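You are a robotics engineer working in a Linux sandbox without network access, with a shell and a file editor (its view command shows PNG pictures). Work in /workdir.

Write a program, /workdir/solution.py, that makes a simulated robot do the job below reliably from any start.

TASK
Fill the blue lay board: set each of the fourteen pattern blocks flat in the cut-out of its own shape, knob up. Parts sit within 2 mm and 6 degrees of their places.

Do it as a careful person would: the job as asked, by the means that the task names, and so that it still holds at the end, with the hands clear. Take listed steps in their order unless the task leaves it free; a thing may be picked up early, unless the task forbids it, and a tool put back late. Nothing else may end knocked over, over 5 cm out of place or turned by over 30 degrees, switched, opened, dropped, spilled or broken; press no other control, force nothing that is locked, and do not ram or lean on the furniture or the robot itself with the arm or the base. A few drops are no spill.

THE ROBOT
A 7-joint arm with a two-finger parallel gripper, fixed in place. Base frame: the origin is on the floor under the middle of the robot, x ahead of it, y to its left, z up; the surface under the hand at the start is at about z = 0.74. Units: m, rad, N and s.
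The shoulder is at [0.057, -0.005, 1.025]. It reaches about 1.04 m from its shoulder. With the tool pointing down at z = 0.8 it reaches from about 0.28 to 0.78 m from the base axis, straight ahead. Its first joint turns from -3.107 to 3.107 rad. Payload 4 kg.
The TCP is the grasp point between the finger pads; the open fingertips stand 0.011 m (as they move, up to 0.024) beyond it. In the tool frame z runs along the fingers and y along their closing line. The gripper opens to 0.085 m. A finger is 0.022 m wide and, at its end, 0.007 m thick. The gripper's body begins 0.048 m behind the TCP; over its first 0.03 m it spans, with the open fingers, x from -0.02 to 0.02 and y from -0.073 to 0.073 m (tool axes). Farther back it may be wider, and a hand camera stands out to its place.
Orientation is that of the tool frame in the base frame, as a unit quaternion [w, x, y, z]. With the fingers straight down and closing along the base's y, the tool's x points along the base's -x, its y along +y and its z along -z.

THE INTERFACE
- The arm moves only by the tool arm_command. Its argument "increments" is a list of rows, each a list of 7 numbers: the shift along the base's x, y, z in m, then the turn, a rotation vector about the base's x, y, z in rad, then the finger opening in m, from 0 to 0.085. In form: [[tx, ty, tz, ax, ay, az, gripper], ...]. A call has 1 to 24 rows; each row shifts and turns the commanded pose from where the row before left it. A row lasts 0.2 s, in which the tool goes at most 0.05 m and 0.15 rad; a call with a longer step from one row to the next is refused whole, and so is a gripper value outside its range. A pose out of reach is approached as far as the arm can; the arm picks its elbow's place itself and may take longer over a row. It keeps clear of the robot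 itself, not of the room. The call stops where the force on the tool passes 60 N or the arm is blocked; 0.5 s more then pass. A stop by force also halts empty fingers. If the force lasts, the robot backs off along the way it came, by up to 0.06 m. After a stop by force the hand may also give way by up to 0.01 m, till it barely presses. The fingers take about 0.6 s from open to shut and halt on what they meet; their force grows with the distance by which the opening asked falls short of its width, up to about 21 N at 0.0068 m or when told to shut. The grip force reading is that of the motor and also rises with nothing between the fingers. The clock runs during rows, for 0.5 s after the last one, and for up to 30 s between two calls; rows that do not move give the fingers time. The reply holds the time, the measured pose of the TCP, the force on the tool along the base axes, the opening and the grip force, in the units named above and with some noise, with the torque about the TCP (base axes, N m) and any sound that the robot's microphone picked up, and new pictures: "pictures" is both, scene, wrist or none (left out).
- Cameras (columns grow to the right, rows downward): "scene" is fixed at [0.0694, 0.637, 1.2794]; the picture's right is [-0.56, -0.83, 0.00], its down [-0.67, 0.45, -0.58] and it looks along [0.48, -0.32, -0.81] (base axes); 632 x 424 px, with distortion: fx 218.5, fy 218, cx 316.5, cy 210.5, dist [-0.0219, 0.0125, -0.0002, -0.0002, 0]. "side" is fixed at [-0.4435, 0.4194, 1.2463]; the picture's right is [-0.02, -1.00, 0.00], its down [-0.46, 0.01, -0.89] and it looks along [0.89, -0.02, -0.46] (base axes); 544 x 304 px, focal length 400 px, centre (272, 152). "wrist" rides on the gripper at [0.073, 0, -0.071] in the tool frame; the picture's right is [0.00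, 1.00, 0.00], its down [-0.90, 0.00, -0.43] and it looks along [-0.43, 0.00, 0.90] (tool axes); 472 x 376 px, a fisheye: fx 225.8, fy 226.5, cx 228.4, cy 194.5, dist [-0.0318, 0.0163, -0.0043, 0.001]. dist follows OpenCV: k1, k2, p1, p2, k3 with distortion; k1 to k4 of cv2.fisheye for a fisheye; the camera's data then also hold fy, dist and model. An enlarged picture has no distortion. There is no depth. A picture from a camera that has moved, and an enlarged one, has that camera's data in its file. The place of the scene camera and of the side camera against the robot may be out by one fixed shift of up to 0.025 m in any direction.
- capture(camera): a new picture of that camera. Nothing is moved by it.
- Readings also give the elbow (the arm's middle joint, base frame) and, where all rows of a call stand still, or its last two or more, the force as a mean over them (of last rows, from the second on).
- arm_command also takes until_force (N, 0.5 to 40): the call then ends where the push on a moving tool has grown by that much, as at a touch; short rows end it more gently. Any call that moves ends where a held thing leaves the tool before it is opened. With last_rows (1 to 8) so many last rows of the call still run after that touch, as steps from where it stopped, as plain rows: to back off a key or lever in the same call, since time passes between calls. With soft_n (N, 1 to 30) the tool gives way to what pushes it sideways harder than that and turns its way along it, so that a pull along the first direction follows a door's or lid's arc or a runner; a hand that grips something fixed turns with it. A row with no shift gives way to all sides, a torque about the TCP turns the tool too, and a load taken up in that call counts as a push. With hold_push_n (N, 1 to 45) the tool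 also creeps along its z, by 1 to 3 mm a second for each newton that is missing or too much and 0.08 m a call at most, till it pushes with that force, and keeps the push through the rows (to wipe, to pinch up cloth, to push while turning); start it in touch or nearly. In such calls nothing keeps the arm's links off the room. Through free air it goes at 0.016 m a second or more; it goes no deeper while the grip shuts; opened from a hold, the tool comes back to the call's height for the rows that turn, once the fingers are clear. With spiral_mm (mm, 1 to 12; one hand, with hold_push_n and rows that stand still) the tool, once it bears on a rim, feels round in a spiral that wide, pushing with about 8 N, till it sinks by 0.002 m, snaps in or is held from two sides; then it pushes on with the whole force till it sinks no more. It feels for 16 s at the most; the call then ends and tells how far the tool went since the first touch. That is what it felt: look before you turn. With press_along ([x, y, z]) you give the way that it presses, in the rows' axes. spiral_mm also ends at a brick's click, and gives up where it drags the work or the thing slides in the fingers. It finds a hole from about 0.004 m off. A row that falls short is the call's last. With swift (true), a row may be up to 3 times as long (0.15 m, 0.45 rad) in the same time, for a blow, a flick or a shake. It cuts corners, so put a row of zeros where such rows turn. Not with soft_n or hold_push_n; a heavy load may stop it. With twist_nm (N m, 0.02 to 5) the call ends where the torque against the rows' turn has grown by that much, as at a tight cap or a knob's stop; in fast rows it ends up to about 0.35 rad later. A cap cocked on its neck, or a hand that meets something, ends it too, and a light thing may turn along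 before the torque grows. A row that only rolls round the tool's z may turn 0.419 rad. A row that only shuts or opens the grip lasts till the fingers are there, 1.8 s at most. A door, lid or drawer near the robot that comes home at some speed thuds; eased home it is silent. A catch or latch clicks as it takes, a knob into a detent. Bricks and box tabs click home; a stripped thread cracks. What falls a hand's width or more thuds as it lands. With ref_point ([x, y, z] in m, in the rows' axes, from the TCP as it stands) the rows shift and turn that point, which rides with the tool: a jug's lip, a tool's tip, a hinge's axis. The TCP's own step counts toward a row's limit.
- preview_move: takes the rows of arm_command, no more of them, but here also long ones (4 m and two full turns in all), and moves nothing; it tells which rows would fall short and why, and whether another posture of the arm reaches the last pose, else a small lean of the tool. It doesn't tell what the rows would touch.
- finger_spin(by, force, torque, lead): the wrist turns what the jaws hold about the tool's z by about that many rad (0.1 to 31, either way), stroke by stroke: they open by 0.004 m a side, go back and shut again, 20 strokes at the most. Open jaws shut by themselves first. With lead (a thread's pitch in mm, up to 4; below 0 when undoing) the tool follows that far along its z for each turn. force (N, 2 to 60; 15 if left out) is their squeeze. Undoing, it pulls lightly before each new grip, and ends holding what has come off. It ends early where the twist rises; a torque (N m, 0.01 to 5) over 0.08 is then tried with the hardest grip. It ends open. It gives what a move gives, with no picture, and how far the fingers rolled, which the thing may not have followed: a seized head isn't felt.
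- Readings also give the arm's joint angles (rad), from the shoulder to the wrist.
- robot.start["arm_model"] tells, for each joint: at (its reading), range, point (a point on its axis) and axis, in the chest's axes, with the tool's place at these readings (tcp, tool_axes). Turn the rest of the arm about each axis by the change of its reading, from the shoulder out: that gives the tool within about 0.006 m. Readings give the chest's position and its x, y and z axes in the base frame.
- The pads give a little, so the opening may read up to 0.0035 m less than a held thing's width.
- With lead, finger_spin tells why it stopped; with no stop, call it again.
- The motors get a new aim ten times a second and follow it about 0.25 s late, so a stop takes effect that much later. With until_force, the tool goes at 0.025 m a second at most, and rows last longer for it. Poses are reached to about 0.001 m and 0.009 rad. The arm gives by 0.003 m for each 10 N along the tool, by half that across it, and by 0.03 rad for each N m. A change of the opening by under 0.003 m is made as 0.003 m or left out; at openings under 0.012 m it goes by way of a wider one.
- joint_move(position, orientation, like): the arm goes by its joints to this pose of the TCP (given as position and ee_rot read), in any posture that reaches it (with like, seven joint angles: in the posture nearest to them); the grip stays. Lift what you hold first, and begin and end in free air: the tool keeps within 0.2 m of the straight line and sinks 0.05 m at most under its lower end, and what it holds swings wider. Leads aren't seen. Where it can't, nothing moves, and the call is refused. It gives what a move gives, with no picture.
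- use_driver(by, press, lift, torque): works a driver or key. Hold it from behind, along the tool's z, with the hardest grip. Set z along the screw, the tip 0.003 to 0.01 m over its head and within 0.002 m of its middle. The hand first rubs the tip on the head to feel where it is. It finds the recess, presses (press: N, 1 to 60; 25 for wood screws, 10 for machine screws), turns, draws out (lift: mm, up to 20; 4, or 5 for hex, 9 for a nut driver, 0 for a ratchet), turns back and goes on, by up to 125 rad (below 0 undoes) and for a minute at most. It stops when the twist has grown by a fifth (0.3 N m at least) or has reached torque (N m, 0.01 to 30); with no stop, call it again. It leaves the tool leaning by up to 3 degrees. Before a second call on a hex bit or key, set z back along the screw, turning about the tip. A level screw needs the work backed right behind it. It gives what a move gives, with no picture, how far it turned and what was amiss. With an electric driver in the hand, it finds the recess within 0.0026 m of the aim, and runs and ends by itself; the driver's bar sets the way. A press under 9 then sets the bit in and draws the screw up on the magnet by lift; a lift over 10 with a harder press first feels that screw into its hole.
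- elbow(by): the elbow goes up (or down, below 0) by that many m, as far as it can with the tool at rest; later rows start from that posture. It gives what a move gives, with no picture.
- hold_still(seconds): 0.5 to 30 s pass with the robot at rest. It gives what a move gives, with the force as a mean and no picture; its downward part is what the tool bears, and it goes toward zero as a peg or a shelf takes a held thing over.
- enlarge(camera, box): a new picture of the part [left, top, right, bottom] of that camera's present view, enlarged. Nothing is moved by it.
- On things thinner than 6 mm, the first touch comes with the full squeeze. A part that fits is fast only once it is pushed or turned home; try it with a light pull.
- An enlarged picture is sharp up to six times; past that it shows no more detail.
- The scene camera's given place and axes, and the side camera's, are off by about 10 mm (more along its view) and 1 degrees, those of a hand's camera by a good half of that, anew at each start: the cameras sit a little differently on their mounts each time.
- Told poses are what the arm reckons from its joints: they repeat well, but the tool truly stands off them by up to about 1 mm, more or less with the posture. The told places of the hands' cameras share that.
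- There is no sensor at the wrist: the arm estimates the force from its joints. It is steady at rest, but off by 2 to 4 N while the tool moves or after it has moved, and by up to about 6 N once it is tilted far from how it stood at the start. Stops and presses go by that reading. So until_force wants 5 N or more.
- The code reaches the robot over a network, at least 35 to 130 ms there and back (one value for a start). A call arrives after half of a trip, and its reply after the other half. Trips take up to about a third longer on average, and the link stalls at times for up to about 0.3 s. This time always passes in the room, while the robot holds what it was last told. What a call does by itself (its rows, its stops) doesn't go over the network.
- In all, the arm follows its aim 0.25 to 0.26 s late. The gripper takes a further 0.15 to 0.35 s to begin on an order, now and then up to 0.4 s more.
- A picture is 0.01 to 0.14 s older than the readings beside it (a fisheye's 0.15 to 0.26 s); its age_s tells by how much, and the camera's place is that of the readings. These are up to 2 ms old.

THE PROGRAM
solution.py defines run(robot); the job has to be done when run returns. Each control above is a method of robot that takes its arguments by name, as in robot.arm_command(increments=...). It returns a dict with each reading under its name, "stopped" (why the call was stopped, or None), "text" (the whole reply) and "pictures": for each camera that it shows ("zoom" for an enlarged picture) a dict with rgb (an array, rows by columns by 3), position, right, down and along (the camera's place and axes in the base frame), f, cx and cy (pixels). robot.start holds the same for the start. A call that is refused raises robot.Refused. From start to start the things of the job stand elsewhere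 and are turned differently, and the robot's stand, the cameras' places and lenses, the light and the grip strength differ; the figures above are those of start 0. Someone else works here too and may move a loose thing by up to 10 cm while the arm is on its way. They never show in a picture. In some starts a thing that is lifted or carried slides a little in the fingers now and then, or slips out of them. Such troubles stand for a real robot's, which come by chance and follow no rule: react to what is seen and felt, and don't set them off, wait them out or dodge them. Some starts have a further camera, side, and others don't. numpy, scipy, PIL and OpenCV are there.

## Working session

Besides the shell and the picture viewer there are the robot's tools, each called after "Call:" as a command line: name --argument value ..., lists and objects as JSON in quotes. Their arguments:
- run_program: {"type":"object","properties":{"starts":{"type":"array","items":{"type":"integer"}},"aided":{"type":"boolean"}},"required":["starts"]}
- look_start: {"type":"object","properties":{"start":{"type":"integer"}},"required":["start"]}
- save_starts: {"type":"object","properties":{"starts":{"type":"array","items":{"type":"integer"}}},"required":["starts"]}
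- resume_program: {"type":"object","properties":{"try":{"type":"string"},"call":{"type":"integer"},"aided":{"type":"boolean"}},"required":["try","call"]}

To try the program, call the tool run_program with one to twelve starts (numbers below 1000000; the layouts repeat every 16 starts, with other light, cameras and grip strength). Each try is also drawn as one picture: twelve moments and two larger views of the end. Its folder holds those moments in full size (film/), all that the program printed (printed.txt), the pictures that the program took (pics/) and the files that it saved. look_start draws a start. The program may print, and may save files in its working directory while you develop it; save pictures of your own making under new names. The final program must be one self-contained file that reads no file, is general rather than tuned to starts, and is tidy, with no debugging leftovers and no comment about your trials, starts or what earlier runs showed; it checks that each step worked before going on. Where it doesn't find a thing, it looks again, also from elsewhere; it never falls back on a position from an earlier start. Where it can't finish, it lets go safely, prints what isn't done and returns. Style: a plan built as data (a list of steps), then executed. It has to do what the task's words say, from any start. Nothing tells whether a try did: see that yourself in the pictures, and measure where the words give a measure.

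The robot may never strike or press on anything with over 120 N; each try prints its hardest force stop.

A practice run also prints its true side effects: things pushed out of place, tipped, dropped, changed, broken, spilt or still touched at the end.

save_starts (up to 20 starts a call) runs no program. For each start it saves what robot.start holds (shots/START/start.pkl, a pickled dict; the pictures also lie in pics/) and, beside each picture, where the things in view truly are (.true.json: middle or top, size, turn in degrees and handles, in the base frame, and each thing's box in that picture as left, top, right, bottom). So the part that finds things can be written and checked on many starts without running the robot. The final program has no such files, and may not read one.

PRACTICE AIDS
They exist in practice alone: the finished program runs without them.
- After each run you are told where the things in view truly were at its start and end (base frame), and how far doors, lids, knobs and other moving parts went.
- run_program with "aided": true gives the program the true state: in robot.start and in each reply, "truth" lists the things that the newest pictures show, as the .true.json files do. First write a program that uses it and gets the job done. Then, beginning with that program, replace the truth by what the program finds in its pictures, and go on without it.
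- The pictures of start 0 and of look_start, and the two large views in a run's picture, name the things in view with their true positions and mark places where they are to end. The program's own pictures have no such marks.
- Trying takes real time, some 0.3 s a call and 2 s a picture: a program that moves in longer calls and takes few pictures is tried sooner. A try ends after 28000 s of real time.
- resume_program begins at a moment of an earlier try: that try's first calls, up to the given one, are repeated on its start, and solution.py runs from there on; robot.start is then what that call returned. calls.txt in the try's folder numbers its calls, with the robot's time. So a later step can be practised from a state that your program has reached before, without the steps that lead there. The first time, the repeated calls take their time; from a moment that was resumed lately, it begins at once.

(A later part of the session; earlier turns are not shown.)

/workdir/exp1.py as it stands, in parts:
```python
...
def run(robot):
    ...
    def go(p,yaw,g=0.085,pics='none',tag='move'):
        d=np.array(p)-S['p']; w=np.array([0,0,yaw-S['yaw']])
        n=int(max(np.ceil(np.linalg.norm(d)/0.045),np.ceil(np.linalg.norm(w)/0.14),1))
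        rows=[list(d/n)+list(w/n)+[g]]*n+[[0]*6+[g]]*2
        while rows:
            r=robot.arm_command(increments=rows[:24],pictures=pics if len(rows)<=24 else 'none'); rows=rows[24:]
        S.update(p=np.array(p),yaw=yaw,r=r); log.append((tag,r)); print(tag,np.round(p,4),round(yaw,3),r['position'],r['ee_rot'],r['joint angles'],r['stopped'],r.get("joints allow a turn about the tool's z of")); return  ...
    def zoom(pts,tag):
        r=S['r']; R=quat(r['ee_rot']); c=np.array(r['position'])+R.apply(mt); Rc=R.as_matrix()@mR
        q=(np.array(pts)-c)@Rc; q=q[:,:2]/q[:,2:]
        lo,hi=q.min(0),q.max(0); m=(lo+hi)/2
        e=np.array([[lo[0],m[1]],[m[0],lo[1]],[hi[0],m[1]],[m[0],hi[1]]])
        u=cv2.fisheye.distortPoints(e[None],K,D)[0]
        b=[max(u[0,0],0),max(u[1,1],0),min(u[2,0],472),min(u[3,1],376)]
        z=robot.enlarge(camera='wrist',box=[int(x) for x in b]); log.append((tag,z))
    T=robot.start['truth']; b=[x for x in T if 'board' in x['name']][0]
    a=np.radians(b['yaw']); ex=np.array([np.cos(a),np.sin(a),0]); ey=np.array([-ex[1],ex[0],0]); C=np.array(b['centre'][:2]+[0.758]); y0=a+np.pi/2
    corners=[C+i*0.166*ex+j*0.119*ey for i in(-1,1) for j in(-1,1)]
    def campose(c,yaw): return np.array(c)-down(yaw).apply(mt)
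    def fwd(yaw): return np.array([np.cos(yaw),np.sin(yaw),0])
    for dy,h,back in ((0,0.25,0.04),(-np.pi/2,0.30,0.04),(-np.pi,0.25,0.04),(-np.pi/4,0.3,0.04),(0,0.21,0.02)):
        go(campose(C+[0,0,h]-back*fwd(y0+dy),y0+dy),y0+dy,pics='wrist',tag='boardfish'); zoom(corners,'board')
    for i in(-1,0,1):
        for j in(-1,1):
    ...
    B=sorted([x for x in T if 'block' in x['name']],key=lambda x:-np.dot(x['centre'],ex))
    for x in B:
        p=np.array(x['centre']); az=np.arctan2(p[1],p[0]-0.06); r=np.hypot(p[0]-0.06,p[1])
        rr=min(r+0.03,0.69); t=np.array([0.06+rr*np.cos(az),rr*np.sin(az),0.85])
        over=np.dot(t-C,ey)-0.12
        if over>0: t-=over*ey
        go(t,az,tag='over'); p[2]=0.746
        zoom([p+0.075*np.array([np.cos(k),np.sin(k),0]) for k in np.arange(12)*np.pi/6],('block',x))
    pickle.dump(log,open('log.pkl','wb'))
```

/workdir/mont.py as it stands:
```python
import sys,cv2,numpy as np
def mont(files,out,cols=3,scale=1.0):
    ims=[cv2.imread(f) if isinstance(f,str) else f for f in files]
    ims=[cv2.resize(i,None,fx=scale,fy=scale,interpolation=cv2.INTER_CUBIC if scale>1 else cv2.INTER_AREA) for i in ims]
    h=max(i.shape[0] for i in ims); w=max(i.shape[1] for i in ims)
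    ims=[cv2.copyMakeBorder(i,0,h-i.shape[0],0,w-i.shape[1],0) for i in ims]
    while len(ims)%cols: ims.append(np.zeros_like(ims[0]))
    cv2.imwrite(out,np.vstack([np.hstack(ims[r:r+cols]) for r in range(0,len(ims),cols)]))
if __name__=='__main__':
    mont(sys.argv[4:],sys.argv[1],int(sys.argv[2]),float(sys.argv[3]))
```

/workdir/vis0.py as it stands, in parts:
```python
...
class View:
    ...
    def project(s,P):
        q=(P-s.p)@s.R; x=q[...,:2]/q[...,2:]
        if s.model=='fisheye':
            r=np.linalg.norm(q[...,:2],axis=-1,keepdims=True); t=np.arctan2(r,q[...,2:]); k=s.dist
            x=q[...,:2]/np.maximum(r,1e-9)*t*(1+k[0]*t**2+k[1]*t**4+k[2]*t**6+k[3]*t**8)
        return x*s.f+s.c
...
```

View /workdir/v/a.png

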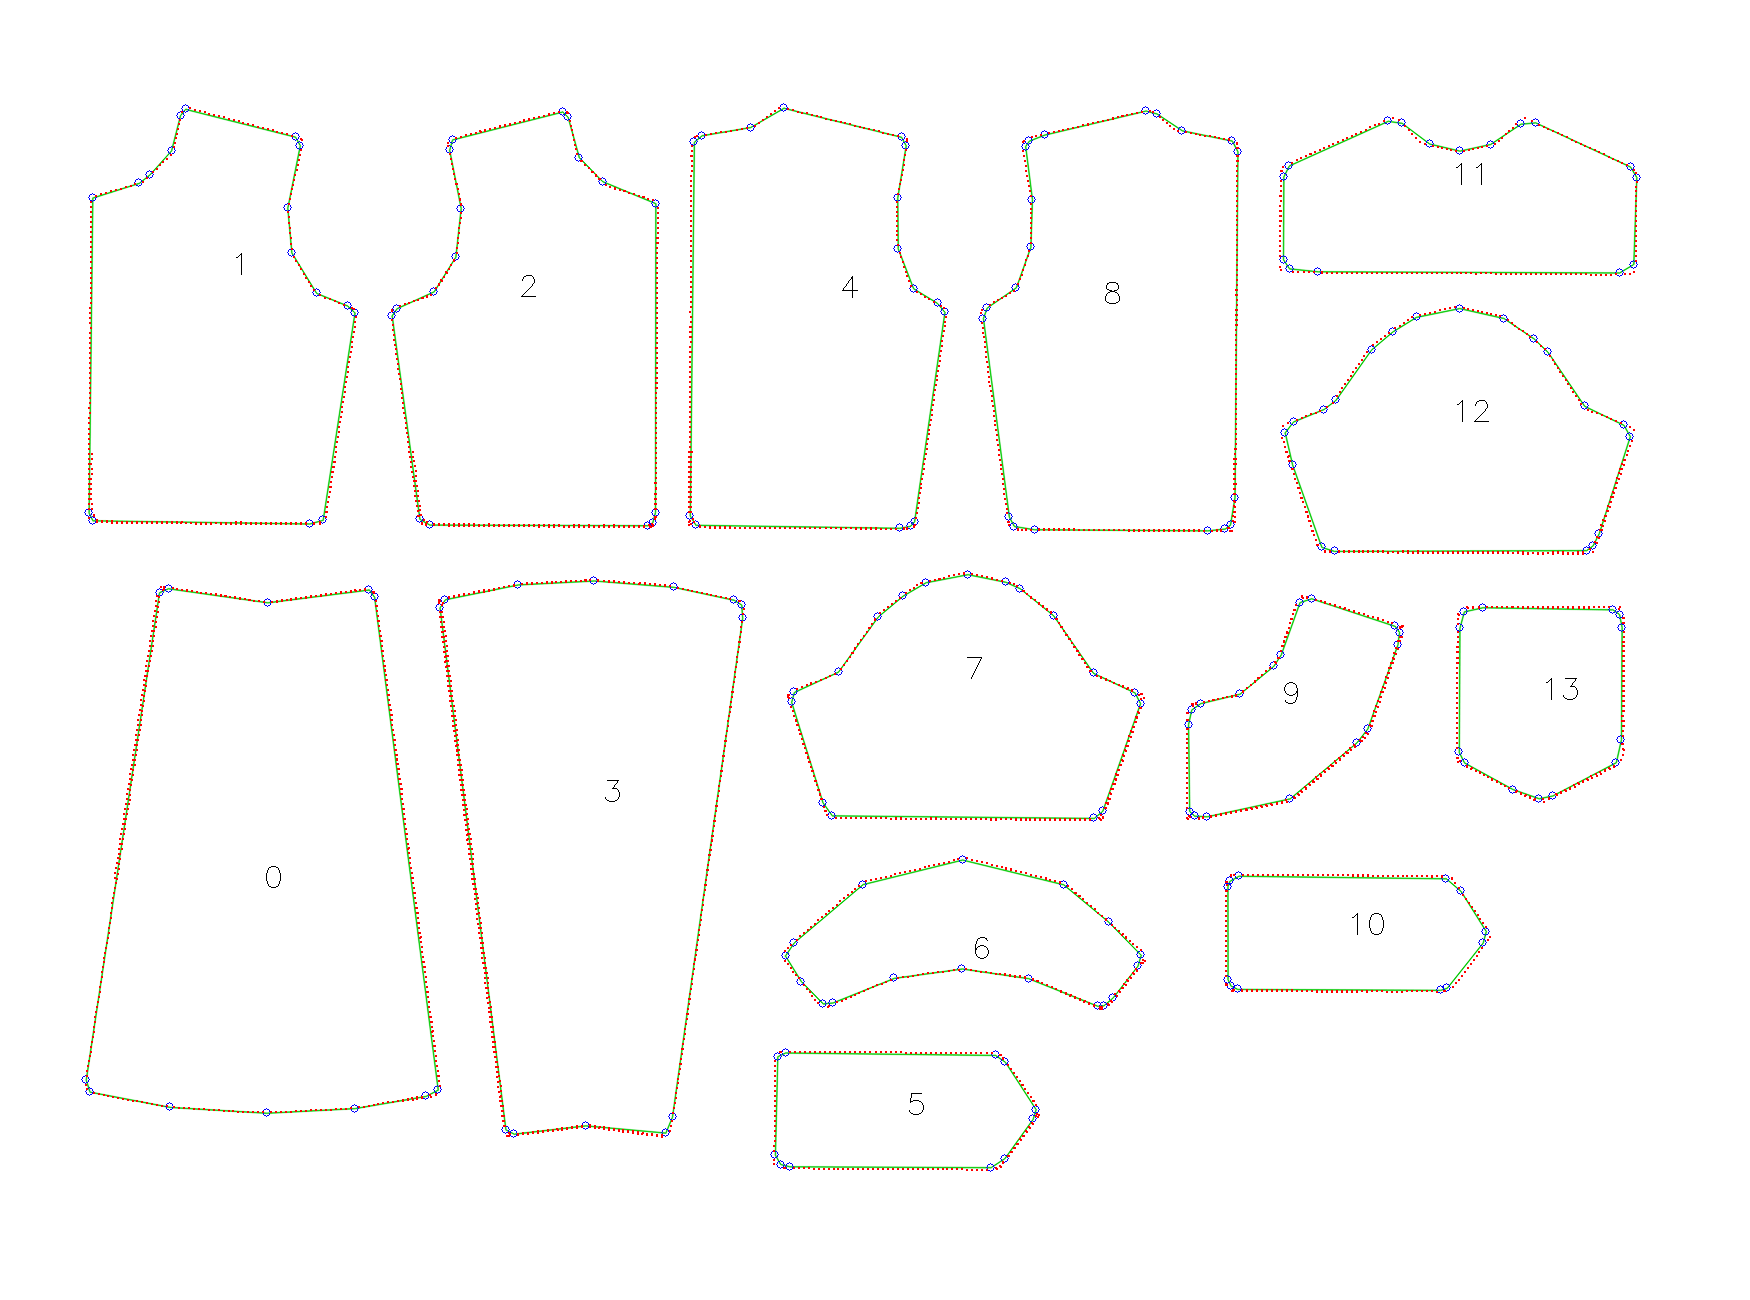

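```bash
cd /workdir; python3 -c "
import pickle
for s in range(16):
    d=pickle.load(open(f'shots/{s}/start.pkl','rb')); W=d['pictures']['wrist']
    import numpy as np
    print(s,d['joint angles'],np.round(W['position']-d['position'],4),np.round(W['along'],3))
"
python3 - <<'EOF'
s=open('/workdir/exp1.py').read()
s=s.replace("print(tag,np.round(p,4),round(yaw,3),r['position'],r['ee_rot'],r['joint angles'],r['stopped'],r.get(\"joints allow a turn about the tool's z of\")); return r","r['cmd']=(np.array(p),yaw); return r")
s=s.replace("T=robot.start['truth']; b=[x for x in T if 'board' in x['name']][0]","T=robot.start['truth']; b=[x for x in T if 'board' in x['name']][0]")
a=s.index("    pickle.dump")
s=s[:a]+'''    # hand seen from the scene camera
    SC=robot.start['pictures']['scene']; hp=C+[0,0,0.1]; v=hp-SC['position']; va=np.arctan2(v[1],v[0])
    for yw in (va+np.pi/2,va):
        yw=y0-0.3-((y0-0.3-yw)%np.pi)
        go(hp,yw,g=0.03,tag='hand')
        q=(hp+[0,0,0.14]-SC['position'])@np.c_[SC['right'],SC['down'],SC['along']]; u=q[:2]/q[2]*SC['f']+[SC['cx'],SC['cy']]; h=0.2/q[2]*SC['f']
        try: log.append(('handzoom',robot.enlarge(camera='scene',box=[int(max(u[0]-h,0)),int(max(u[1]-h,0)),int(u[0]+h),int(u[1]+h)])))
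        except robot.Refused as e: print(e)
    pickle.dump(log,open('log.pkl','wb'))
'''
open('/workdir/solution.py','w').write(s)
EOF
```

```text
0 [-0.525, 0.438, -1.122, 1.569, 0.398, 1.389, 2.508] [-0.0733 -0.0001  0.0698] [ 0.429  0.002 -0.903]
1 [-0.822, 0.688, -1.614, 1.484, 0.691, 1.665, 2.416] [-0.0778 -0.0003  0.0791] [ 0.432  0.002 -0.902]
2 [0.271, 0.483, -0.431, 1.285, 0.197, 1.415, 2.454] [-0.0775 -0.0001  0.0792] [ 0.431 -0.    -0.902]
3 [-0.358, 0.407, -1.091, 1.496, 0.36, 1.457, 2.403] [-0.0775  0.0004  0.0792] [ 0.43   0.    -0.903]
4 [1.52, 0.428, -0.012, 1.405, 0.005, 1.311, 1.609] [-0.0767  0.001   0.0793] [ 0.429 -0.001 -0.903]
5 [-0.291, 0.478, 0.489, 1.358, -0.22, 1.358, -2.361] [-0.0772 -0.0005  0.0794] [ 0.43   0.    -0.903]
6 [1.669, 0.342, -0.009, 1.548, 0.002, 1.251, 1.464] [-0.0769  0.0007  0.079 ] [ 0.429 -0.001 -0.903]
7 [-0.03, 0.284, -0.586, 1.536, 0.159, 1.37, 2.571] [-0.0771  0.0007  0.0788] [ 0.432 -0.001 -0.902]
8 [-0.595, 0.515, -1.087, 1.374, 0.452, 1.517, 2.681] [-0.0766 -0.0006  0.0789] [ 0.429 -0.001 -0.903]
9 [1.237, 0.302, -0.005, 1.398, 0.002, 1.442, 1.897] [-0.077  -0.0008  0.079 ] [ 0.43  -0.002 -0.903]
10 [-0.394, 0.41, -1.112, 1.494, 0.368, 1.464, 2.421] [-0.0771  0.0005  0.079 ] [ 0.431 -0.001 -0.902]
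11 [-0.84, 0.449, 0.037, 1.407, -0.017, 1.286, -2.264] [-0.0773 -0.0005  0.0789] [ 0.43  -0.    -0.903]
12 [0.145, 0.543, -0.578, 1.405, 0.298, 1.281, 2.402] [-0.0769 -0.0008  0.0788] [ 0.43   0.001 -0.903]
13 [0.962, 0.302, -0.019, 1.585, 0.007, 1.255, 2.159] [-0.0761  0.0003  0.0791] [ 0.429 -0.001 -0.904]
14 [0.206, 0.552, 0.712, 1.422, -0.363, 1.3, -2.611] [-0.0766  0.0004  0.0788] [ 0.432  0.001 -0.902]
15 [1.058, 0.288, -0.093, 1.4, 0.026, 1.454, 1.991] [-0.076  -0.0004  0.0789] [ 0.431  0.003 -0.902]
```

Call:
run_program --starts '[7,6,2]' --aided true

```text
start 7: the program ran to its end; ended at 58 s after 50 calls; force stops 0; side effects: none; picture: runs/004_start7/film.png
truly, at the start (base frame, m): skirt block middle [0.712, -0.276, 0.753], turned 114.0 degrees; skirt block middle [0.516, 0.322, 0.753], turned -94.0 degrees; bodice block middle [0.484, -0.388, 0.753], turned -90.0 degrees; bodice block middle [0.465, 0.556, 0.753], turned -107.0 degrees; bodice block middle [0.649, 0.38, 0.753], turned -77.0 degrees; bodice block middle [0.447, -0.087, 0.753], turned 81.0 degrees; sleeve block middle [0.451, 0.195, 0.753], turned -128.0 degrees; sleeve block middle [0.603, -0.449, 0.753], turned 77.0 degrees; yoke block middle [0.779, 0.274, 0.753], turned -94.0 degrees; collar block middle [0.543, -0.306, 0.753], turned -93.0 degrees; facing block middle [0.455, 0.399, 0.753], turned 77.0 degrees; pocket block middle [0.447, -0.173, 0.753], turned -55.0 degrees; cuff block middle [0.706, -0.367, 0.753], turned 158.0 degrees; cuff block middle [0.752, 0.494, 0.753], turned -7.0 degrees; lay board middle [0.625, 0.052, 0.749], turned -90.0 degrees
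truly, at the end (base frame, m): skirt block middle [0.712, -0.276, 0.753], turned 114.0 degrees; skirt block middle [0.516, 0.322, 0.753], turned -94.0 degrees; bodice block middle [0.484, -0.388, 0.753], turned -90.0 degrees; bodice block middle [0.465, 0.556, 0.753], turned -107.0 degrees; bodice block middle [0.649, 0.38, 0.753], turned -77.0 degrees; bodice block middle [0.447, -0.087, 0.753], turned 81.0 degrees; sleeve block middle [0.451, 0.195, 0.753], turned -128.0 degrees; sleeve block middle [0.603, -0.449, 0.753], turned 77.0 degrees; yoke block middle [0.779, 0.274, 0.753], turned -94.0 degrees; collar block middle [0.543, -0.306, 0.753], turned -93.0 degrees; facing block middle [0.455, 0.399, 0.753], turned 77.0 degrees; pocket block middle [0.447, -0.173, 0.753], turned -55.0 degrees; cuff block middle [0.706, -0.367, 0.753], turned 158.0 degrees; cuff block middle [0.752, 0.494, 0.753], turned -7.0 degrees; lay board middle [0.625, 0.052, 0.749], turned -90.0 degrees

start 6: the program ran to its end; ended at 61 s after 50 calls; force stops 0; side effects: none; picture: runs/004_start6/film.png
truly, at the start (base frame, m): skirt block middle [0.65, 0.245, 0.753], turned 100.0 degrees; skirt block middle [0.178, 0.309, 0.753], turned -121.0 degrees; bodice block middle [0.515, 0.021, 0.753], turned 84.0 degrees; bodice block middle [0.246, 0.672, 0.753], turned 130.0 degrees; bodice block middle [0.361, 0.636, 0.753], turned 27.0 degrees; bodice block middle [0.427, 0.09, 0.753], turned -1.0 degrees; sleeve block middle [0.139, 0.79, 0.753], turned 9.0 degrees; sleeve block middle [0.682, 0.042, 0.753], turned 19.0 degrees; yoke block middle [0.444, 0.545, 0.753], turned -142.0 degrees; collar block middle [0.535, 0.454, 0.753], turned 115.0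 degrees; facing block middle [0.094, 0.597, 0.753], turned -17.0 degrees; pocket block middle [0.736, 0.176, 0.753], turned -16.0 degrees; cuff block middle [0.515, 0.177, 0.753], turned -109.0 degrees; cuff block middle [0.091, 0.693, 0.753], turned 145.0 degrees; lay board middle [0.37, 0.373, 0.749], turned -45.0 degrees
truly, at the end (base frame, m): skirt block middle [0.65, 0.245, 0.753], turned 100.0 degrees; skirt block middle [0.178, 0.309, 0.753], turned -121.0 degrees; bodice block middle [0.515, 0.021, 0.753], turned 84.0 degrees; bodice block middle [0.246, 0.672, 0.753], turned 130.0 degrees; bodice block middle [0.361, 0.636, 0.753], turned 27.0 degrees; bodice block middle [0.427, 0.09, 0.753], turned -1.0 degrees; sleeve block middle [0.139, 0.79, 0.753], turned 9.0 degrees; sleeve block middle [0.682, 0.042, 0.753], turned 19.0 degrees; yoke block middle [0.444, 0.545, 0.753], turned -142.0 degrees; collar block middle [0.535, 0.454, 0.753], turned 115.0 degrees; facing block middle [0.094, 0.597, 0.753], turned -17.0 degrees; pocket block middle [0.736, 0.176, 0.753], turned -16.0 degrees; cuff block middle [0.515, 0.177, 0.753], turned -109.0 degrees; cuff block middle [0.091, 0.693, 0.753], turned 145.0 degrees; lay board middle [0.37, 0.373, 0.749], turned -45.0 degrees

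start 2: the program ran to its end; ended at 59 s after 50 calls; force stops 0; side effects: none; picture: runs/004_start2/film.png
truly, at the start (base frame, m): skirt block middle [0.499, -0.234, 0.753], turned 97.0 degrees; skirt block middle [0.412, 0.355, 0.753], turned -5.0 degrees; bodice block middle [0.364, -0.273, 0.753], turned -8.0 degrees; bodice block middle [0.642, 0.492, 0.753], turned 49.0 degrees; bodice block middle [0.68, 0.319, 0.753], turned -1.0 degrees; bodice block middle [0.551, -0.373, 0.753], turned -21.0 degrees; sleeve block middle [0.477, 0.482, 0.753], turned -115.0 degrees; sleeve block middle [0.638, -0.219, 0.753], turned -109.0 degrees; yoke block middle [0.56, 0.329, 0.753], turned 8.0 degrees; collar block middle [0.363, -0.196, 0.753], turned 5.0 degrees; facing block middle [0.695, 0.214, 0.753], turned -17.0 degrees; pocket block middle [0.664, -0.34, 0.753], turned 70.0 degrees; cuff block middle [0.711, -0.124, 0.753], turned -114.0 degrees; cuff block middle [0.332, 0.387, 0.753], turned -84.0 degrees; lay board middle [0.525, 0.052, 0.749], turned -90.0 degrees
truly, at the end (base frame, m): skirt block middle [0.499, -0.234, 0.753], turned 97.0 degrees; skirt block middle [0.412, 0.355, 0.753], turned -5.0 degrees; bodice block middle [0.364, -0.273, 0.753], turned -8.0 degrees; bodice block middle [0.642, 0.492, 0.753], turned 49.0 degrees; bodice block middle [0.68, 0.319, 0.753], turned -1.0 degrees; bodice block middle [0.551, -0.373, 0.753], turned -21.0 degrees; sleeve block middle [0.477, 0.482, 0.753], turned -115.0 degrees; sleeve block middle [0.638, -0.219, 0.753], turned -109.0 degrees; yoke block middle [0.56, 0.329, 0.753], turned 8.0 degrees; collar block middle [0.363, -0.196, 0.753], turned 5.0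 degrees; facing block middle [0.695, 0.214, 0.753], turned -17.0 degrees; pocket block middle [0.664, -0.34, 0.753], turned 70.0 degrees; cuff block middle [0.711, -0.124, 0.753], turned -114.0 degrees; cuff block middle [0.332, 0.387, 0.753], turned -84.0 degrees; lay board middle [0.525, 0.052, 0.749], turned -90.0 degrees
```

```bash
cd /workdir; cat > t5.py <<'EOF'
from vis0 import *
from mont import mont
o=[]
for s in (7,2):
    L=pickle.load(open(f'runs/004_start{s}/log.pkl','rb'))
    for i,(t,r) in enumerate(L):
        if t=='handzoom':
            h=L[i-1][1]; q=h['ee_rot']; R=Rot.from_quat(q[1:]+q[:1]).as_matrix(); p=np.array(h['position']); v=View(r['pictures']['zoom'],-0.5)
            ax=0 if len(o)%2==0 else 1
            im=cv2.resize(np.clip((v.rgb[...,::-1]/255.)**0.6*255,0,255).astype(np.uint8),None,fx=2,fy=2,interpolation=cv2.INTER_CUBIC)
            def U(a,z): 
                x=np.zeros(3); x[ax]=a; x[2]=z; return tuple((v.project(p+R@x)*2+0.5).astype(int).tolist())
            for a in np.arange(-0.1,0.101,0.025): cv2.line(im,U(a,0.025),U(a,-0.35),(0,255,255) if abs(a)<1e-6 else (0,200,0),1)
            for z in np.arange(0,-0.351,-0.05): cv2.line(im,U(-0.1,z),U(0.1,z),(0,200,0),1); cv2.putText(im,'%.2f'%z,U(0.1,z),0,0.5,(0,0,255))
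            c=U(0,-0.12)[0]; o.append(im[:,max(c-280,0):c+280])
mont(o,'v/a.png',4,0.95)
o=[]
for s in (7,6,2):
    L=pickle.load(open(f'runs/004_start{s}/log.pkl','rb'))
    o+=[r['pictures']['zoom']['rgb'][...,::-1] for t,r in L if isinstance(t,tuple)][::4]+[r['pictures']['wrist']['rgb'][...,::-1] for t,r in L if t=='survey']
mont(o,'v/b.png',6,0.65)
EOF
python3 t5.py
```

```text
(no output)
```

View /workdir/v/a.png

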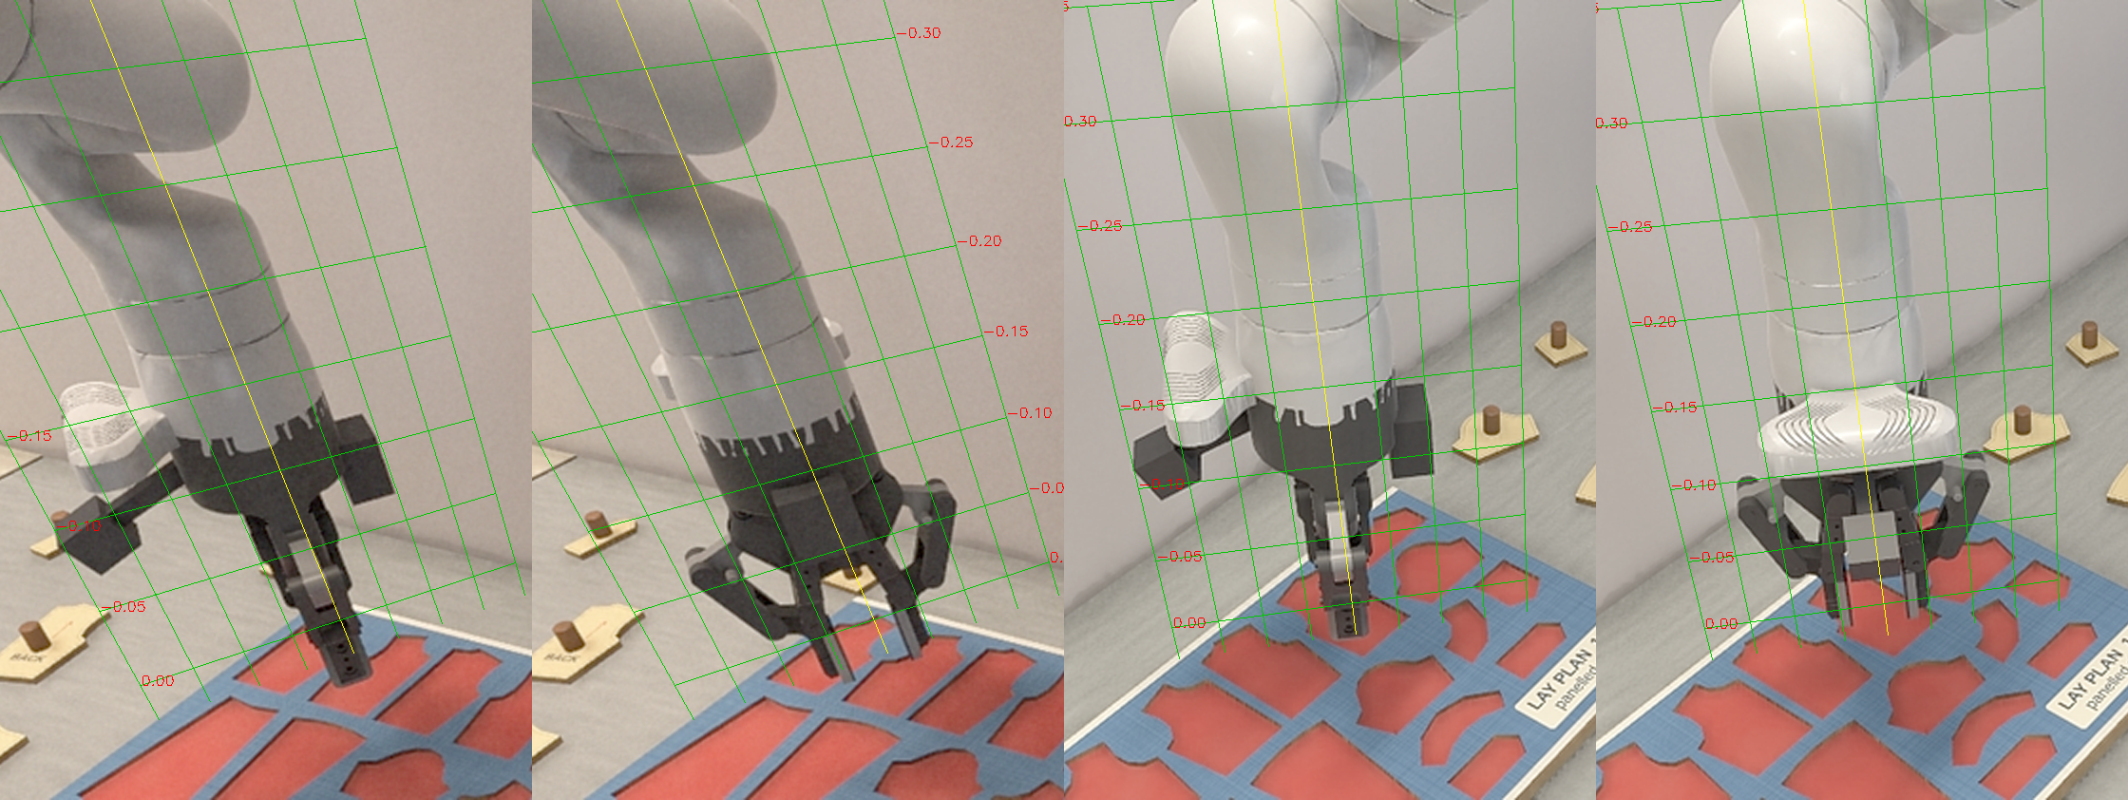

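View /workdir/v/b.png

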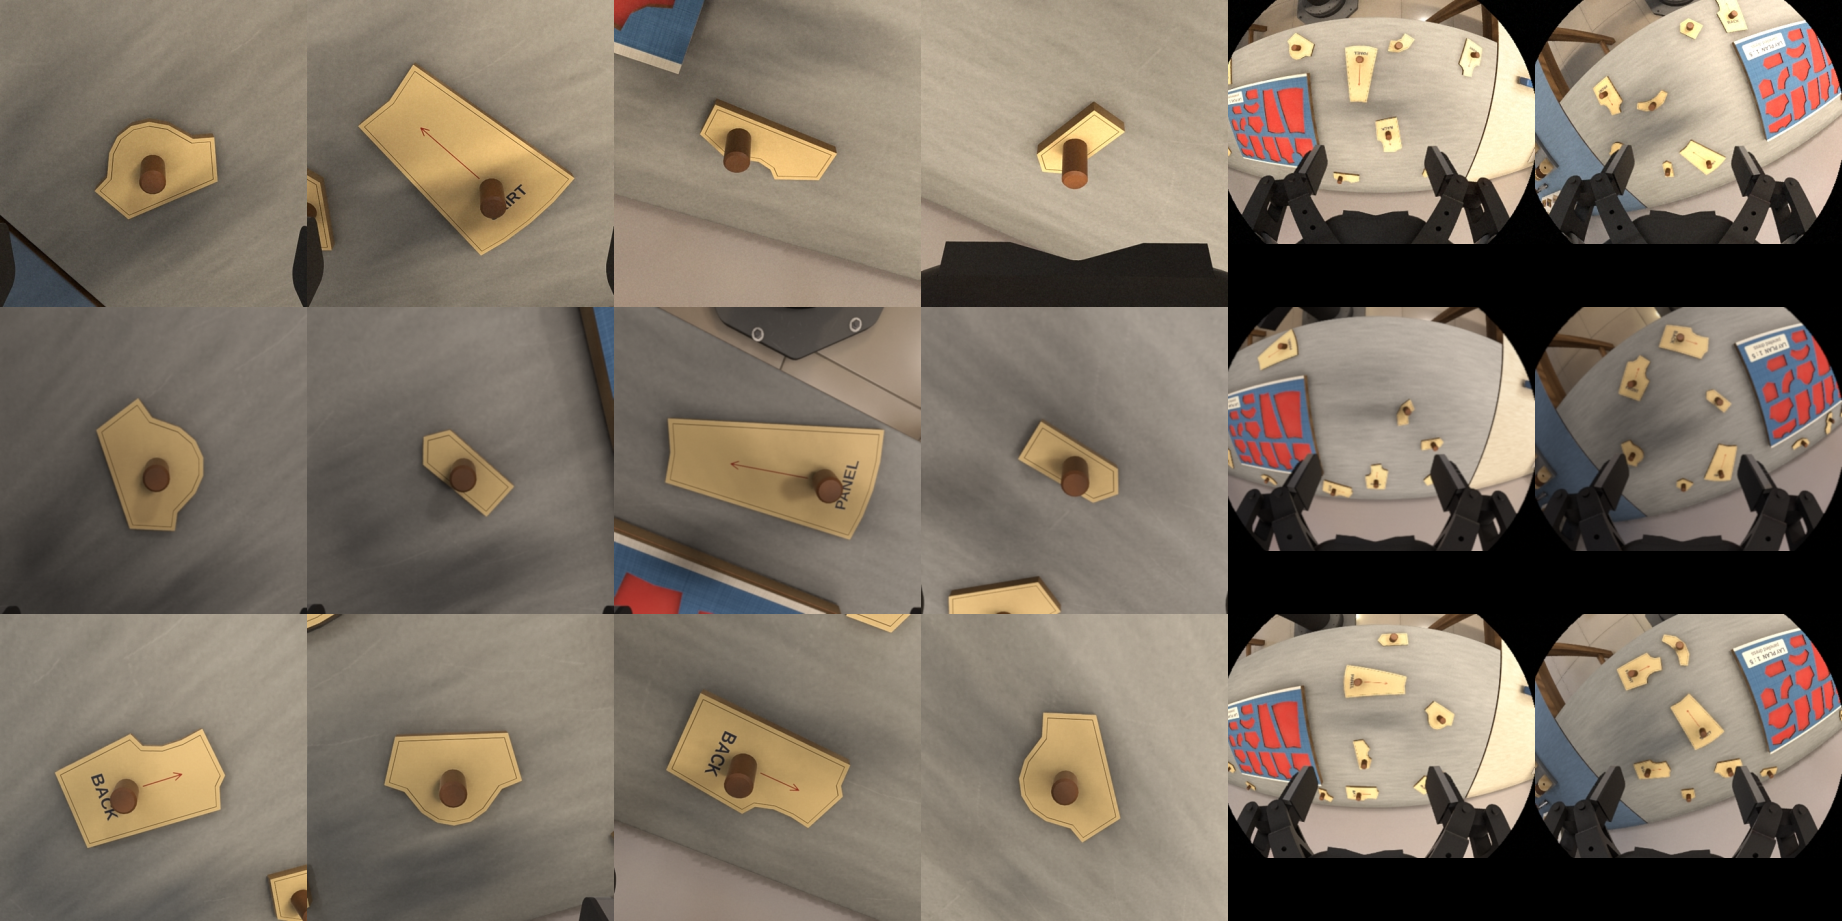

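```bash
cd /workdir; cat > solution.py <<'EOF'
import numpy as np, pickle
from scipy.spatial.transform import Rotation as Rot
def quat(q): return Rot.from_quat([q[1],q[2],q[3],q[0]])
def down(yaw): return Rot.from_euler('z',yaw)*Rot.from_euler('y',np.pi)
def run(robot):
    S=dict(p=np.array(robot.start['position']),yaw=0.0); out=open('out.txt','w')
    def rep(tag,r):
        print('%-8s t=%5.1f'%(tag,r['clock']),np.round((np.array(r['position'])-S['p'])*1e3,1),np.round((quat(r['ee_rot'])*down(S['yaw']).inv()).as_rotvec()*1e3),r['wrist_force'],file=out)
    def go(p,yaw,n=None,still=0,tag='go',g=0.013):
        d=np.array(p)-S['p']; w=np.array([0,0,yaw-S['yaw']])
        n=n or int(max(np.ceil(np.linalg.norm(d)/0.045),np.ceil(np.linalg.norm(w)/0.14),1))
        r=robot.arm_command(increments=[list(d/n)+list(w/n)+[g]]*n+[[0]*6+[g]]*still)
        S.update(p=np.array(p),yaw=yaw); rep(tag,r)
    def hold(s): rep('hold',robot.hold_still(seconds=s))
    def rel(d,a=0,**k): go(S['p']+np.array(d)*1e-3,S['yaw']+a*1e-3,**k)
    for p,y in (([0.55,0.1,0.83],-1.5),([0.45,-0.1,0.83],-3.0)):
        go(p,y)
        for k in (0.5,1,2,3): hold(k)
        rel([0,0,-25],n=3,tag='dn25'); hold(0.5); hold(1); hold(2)
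        rel([0.5,0,0],tag='x.5'); hold(1); rel([0,0.5,0],tag='y.5'); hold(1); rel([-0.5,-0.5,0],tag='-xy.5'); hold(1); rel([0,0,0],5,tag='yaw5'); hold(1); rel([0,0,0],-5,tag='yaw-5'); hold(1)
        for k in range(4): rel([0,0,-1.5],tag='dn1.5')
        hold(1); rel([0,0,6],tag='up6',still=8); rel([0,0,-6],tag='dn6',n=2)
    out.close()
EOF
```

```text
(no output)
```

Call:
run_program --starts '[1]'

```text
start 1: the program ran to its end; ended at 74 s after 52 calls; force stops 0; side effects: none; picture: runs/005_start1/film.png
truly, at the start (base frame, m): skirt block middle [0.585, -0.469, 0.753], turned -101.0 degrees; skirt block middle [0.644, 0.461, 0.753], turned -147.0 degrees; bodice block middle [0.356, -0.323, 0.753], turned 151.0 degrees; bodice block middle [0.499, 0.375, 0.753], turned -110.0 degrees; bodice block middle [0.531, 0.27, 0.753], turned -117.0 degrees; bodice block middle [0.406, -0.212, 0.753], turned 98.0 degrees; sleeve block middle [0.397, 0.268, 0.753], turned -177.0 degrees; sleeve block middle [0.66, -0.357, 0.753], turned -146.0 degrees; yoke block middle [0.454, 0.495, 0.753], turned 8.0 degrees; collar block middle [0.56, -0.29, 0.753], turned -53.0 degrees; facing block middle [0.371, 0.419, 0.753], turned 105.0 degrees; pocket block middle [0.447, -0.385, 0.753], turned 3.0 degrees; cuff block middle [0.63, -0.253, 0.753], turned -113.0 degrees; cuff block middle [0.305, 0.228, 0.753], turned -115.0 degrees; lay board middle [0.525, 0.002, 0.749], turned -90.0 degrees
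truly, at the end (base frame, m): skirt block middle [0.585, -0.469, 0.753], turned -101.0 degrees; skirt block middle [0.644, 0.461, 0.753], turned -147.0 degrees; bodice block middle [0.356, -0.323, 0.753], turned 151.0 degrees; bodice block middle [0.499, 0.375, 0.753], turned -110.0 degrees; bodice block middle [0.531, 0.27, 0.753], turned -117.0 degrees; bodice block middle [0.406, -0.212, 0.753], turned 98.0 degrees; sleeve block middle [0.397, 0.268, 0.753], turned -177.0 degrees; sleeve block middle [0.66, -0.357, 0.753], turned -146.0 degrees; yoke block middle [0.454, 0.495, 0.753], turned 8.0 degrees; collar block middle [0.56, -0.29, 0.753], turned -53.0 degrees; facing block middle [0.371, 0.419, 0.753], turned 105.0 degrees; pocket block middle [0.447, -0.385, 0.753], turned 3.0 degrees; cuff block middle [0.63, -0.253, 0.753], turned -113.0 degrees; cuff block middle [0.305, 0.228, 0.753], turned -115.0 degrees; lay board middle [0.525, 0.002, 0.749], turned -90.0 degrees
```

```bash
cd /workdir; cat runs/005_start1/out.txt
```

```text
go       t=  3.0 [ 0.1 -1.1 -0.5] [-3. -3.  1.] [0.5, -0.6, -0.6]
hold     t=  4.0 [-0.1 -1.1 -0.3] [-1. -4.  3.] [0.7, -0.1, -0.4]
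hold     t=  5.6 [-0.1 -1.1 -0.4] [-1. -4.  3.] [0.7, -0.1, -0.4]
hold     t=  8.1 [-0.1 -1.1 -0.4] [-1. -4.  3.] [0.7, -0.1, -0.4]
hold     t= 11.7 [-0.1 -1.1 -0.4] [-1. -4.  3.] [0.7, -0.1, -0.3]
dn25     t= 12.8 [-0.4 -0.5 -1. ] [-1. -1.  3.] [0.2, 0.8, 0.8]
hold     t= 13.8 [-0.2 -0.7 -0.5] [-1. -4.  3.] [0.3, 0.8, 0.8]
hold     t= 15.4 [-0.2 -0.7 -0.6] [-1. -4.  3.] [0.3, 0.9, 0.9]
hold     t= 17.9 [-0.2 -0.7 -0.6] [-1. -4.  3.] [0.3, 0.8, 0.9]
x.5      t= 18.6 [-0.7 -0.7 -0.6] [-1. -4.  3.] [0.2, 0.8, 0.8]
hold     t= 20.2 [-0.7 -0.7 -0.6] [-1. -4.  3.] [0.3, 0.8, 0.9]
y.5      t= 20.9 [-0.1 -0.3 -0.6] [-1. -4.  3.] [0.7, 0.6, 0.7]
hold     t= 22.5 [-0.1 -0.4 -0.5] [-1. -4.  3.] [0.8, 0.6, 0.7]
-xy.5    t= 23.2 [-0.2 -0.6 -0.5] [-1. -4.  3.] [0.8, -0.1, 1.0]
hold     t= 24.7 [-0.2 -0.5 -0.5] [-1. -4.  3.] [0.8, -0.1, 1.0]
yaw5     t= 25.5 [-0.1 -0.6 -0.5] [-1. -4. -2.] [0.8, -0.1, 1.0]
hold     t= 27.0 [-0.1 -0.6 -0.5] [-1. -4. -2.] [0.8, -0.1, 1.0]
yaw-5    t= 27.8 [-0.1 -0.5 -0.5] [-1. -4.  3.] [0.8, -0.1, 1.0]
hold     t= 29.3 [-0.1 -0.5 -0.5] [-1. -4.  3.] [0.8, -0.1, 0.9]
dn1.5    t= 30.0 [-0.1 -0.5 -0.2] [-1. -4.  3.] [0.0, 0.7, 0.7]
dn1.5    t= 30.8 [-0.3 -0.6  0. ] [-1. -4.  3.] [-0.3, -0.4, 1.2]
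dn1.5    t= 31.5 [ 0.  -0.6  0.4] [-1. -4.  3.] [0.2, -1.5, 0.5]
dn1.5    t= 32.2 [ 0.2 -0.6 -0.2] [-1. -4.  3.] [0.4, -0.4, 0.8]
hold     t= 33.8 [ 0.1 -0.5 -0.3] [-1. -4.  3.] [0.5, -0.7, 1.2]
up6      t= 36.1 [-0.1 -0.7 -0.1] [-1. -4.  3.] [0.5, 0.0, 0.0]
dn6      t= 37.1 [-0.2 -0.8 -0.6] [-1. -1.  3.] [-0.2, 0.0, 0.7]
go       t= 39.8 [-0.4 -1.4 -0.6] [-4.  2.  1.] [1.4, 1.1, 1.0]
hold     t= 40.8 [-0.2 -0.5 -0.5] [-2. -0.  1.] [1.9, 1.2, 1.4]
hold     t= 42.4 [-0.2 -0.5 -0.6] [-2. -0.  1.] [1.9, 1.1, 1.4]
hold     t= 44.9 [-0.2 -0.5 -0.6] [-2. -0.  1.] [1.9, 1.2, 1.4]
hold     t= 48.5 [-0.2 -0.5 -0.6] [-2. -0.  1.] [1.9, 1.1, 1.4]
dn25     t= 49.6 [-0.2 -0.9 -0.5] [-2.  2.  1.] [-0.4, 1.6, 1.0]
hold     t= 50.6 [ 0.  -1.1 -0.1] [-4. -0.  1.] [-0.4, 1.6, 1.0]
hold     t= 52.2 [-0.1 -1.  -0.2] [-2. -0.  1.] [-0.3, 1.6, 1.0]
hold     t= 54.7 [-0.1 -1.  -0.1] [-2. -0.  1.] [-0.3, 1.6, 1.0]
x.5      t= 55.5 [-0.6 -1.  -0.1] [-2. -0.  1.] [-0.4, 1.5, 1.0]
hold     t= 57.0 [-0.6 -1.  -0.1] [-2. -0.  1.] [-0.3, 1.5, 1.0]
y.5      t= 57.7 [ 0.3 -0.6  0. ] [-4. -0.  1.] [-1.0, 2.1, 0.4]
hold     t= 59.3 [ 0.2 -0.7  0. ] [-2. -0.  1.] [-1.0, 2.1, 0.4]
-xy.5    t= 60.0 [-0.2 -1.  -0.2] [-2. -0.  1.] [-0.4, 2.4, 0.3]
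hold     t= 61.5 [-0.1 -0.9 -0.2] [-2. -0.  1.] [-0.5, 2.4, 0.3]
yaw5     t= 62.3 [-0.1 -1.  -0.2] [-4. -0.  4.] [-0.6, 1.2, 0.8]
hold     t= 63.8 [-0.1 -0.9 -0.2] [-2. -0.  4.] [-0.7, 1.2, 0.8]
yaw-5    t= 64.6 [-0.1 -0.8 -0.2] [-2. -0. -2.] [0.0, 0.2, 0.7]
hold     t= 66.1 [-0.1 -0.9 -0.2] [-2. -0. -2.] [0.0, 0.2, 0.7]
dn1.5    t= 66.8 [-0.2 -0.8 -0.3] [-2. -0. -2.] [1.0, 1.0, 0.2]
dn1.5    t= 67.6 [-0.3 -0.7 -0.6] [-2. -0. -2.] [0.4, 0.7, 1.2]
dn1.5    t= 68.3 [-0.1 -0.8 -0.3] [-2. -0. -2.] [-0.4, 0.4, 0.2]
dn1.5    t= 69.1 [-0.1 -1.  -0.1] [-2. -0. -2.] [-0.1, 0.4, 1.0]
hold     t= 70.6 [-0.1 -1.  -0.1] [-2. -0. -2.] [-0.1, 0.4, 1.0]
up6      t= 72.9 [ 0.1 -0.8 -0.2] [-2. -0. -2.] [0.4, 0.4, -0.2]
dn6      t= 73.9 [-0.1 -0.5 -0.5] [-2. -0. -2.] [0.2, 0.5, 1.4]
```

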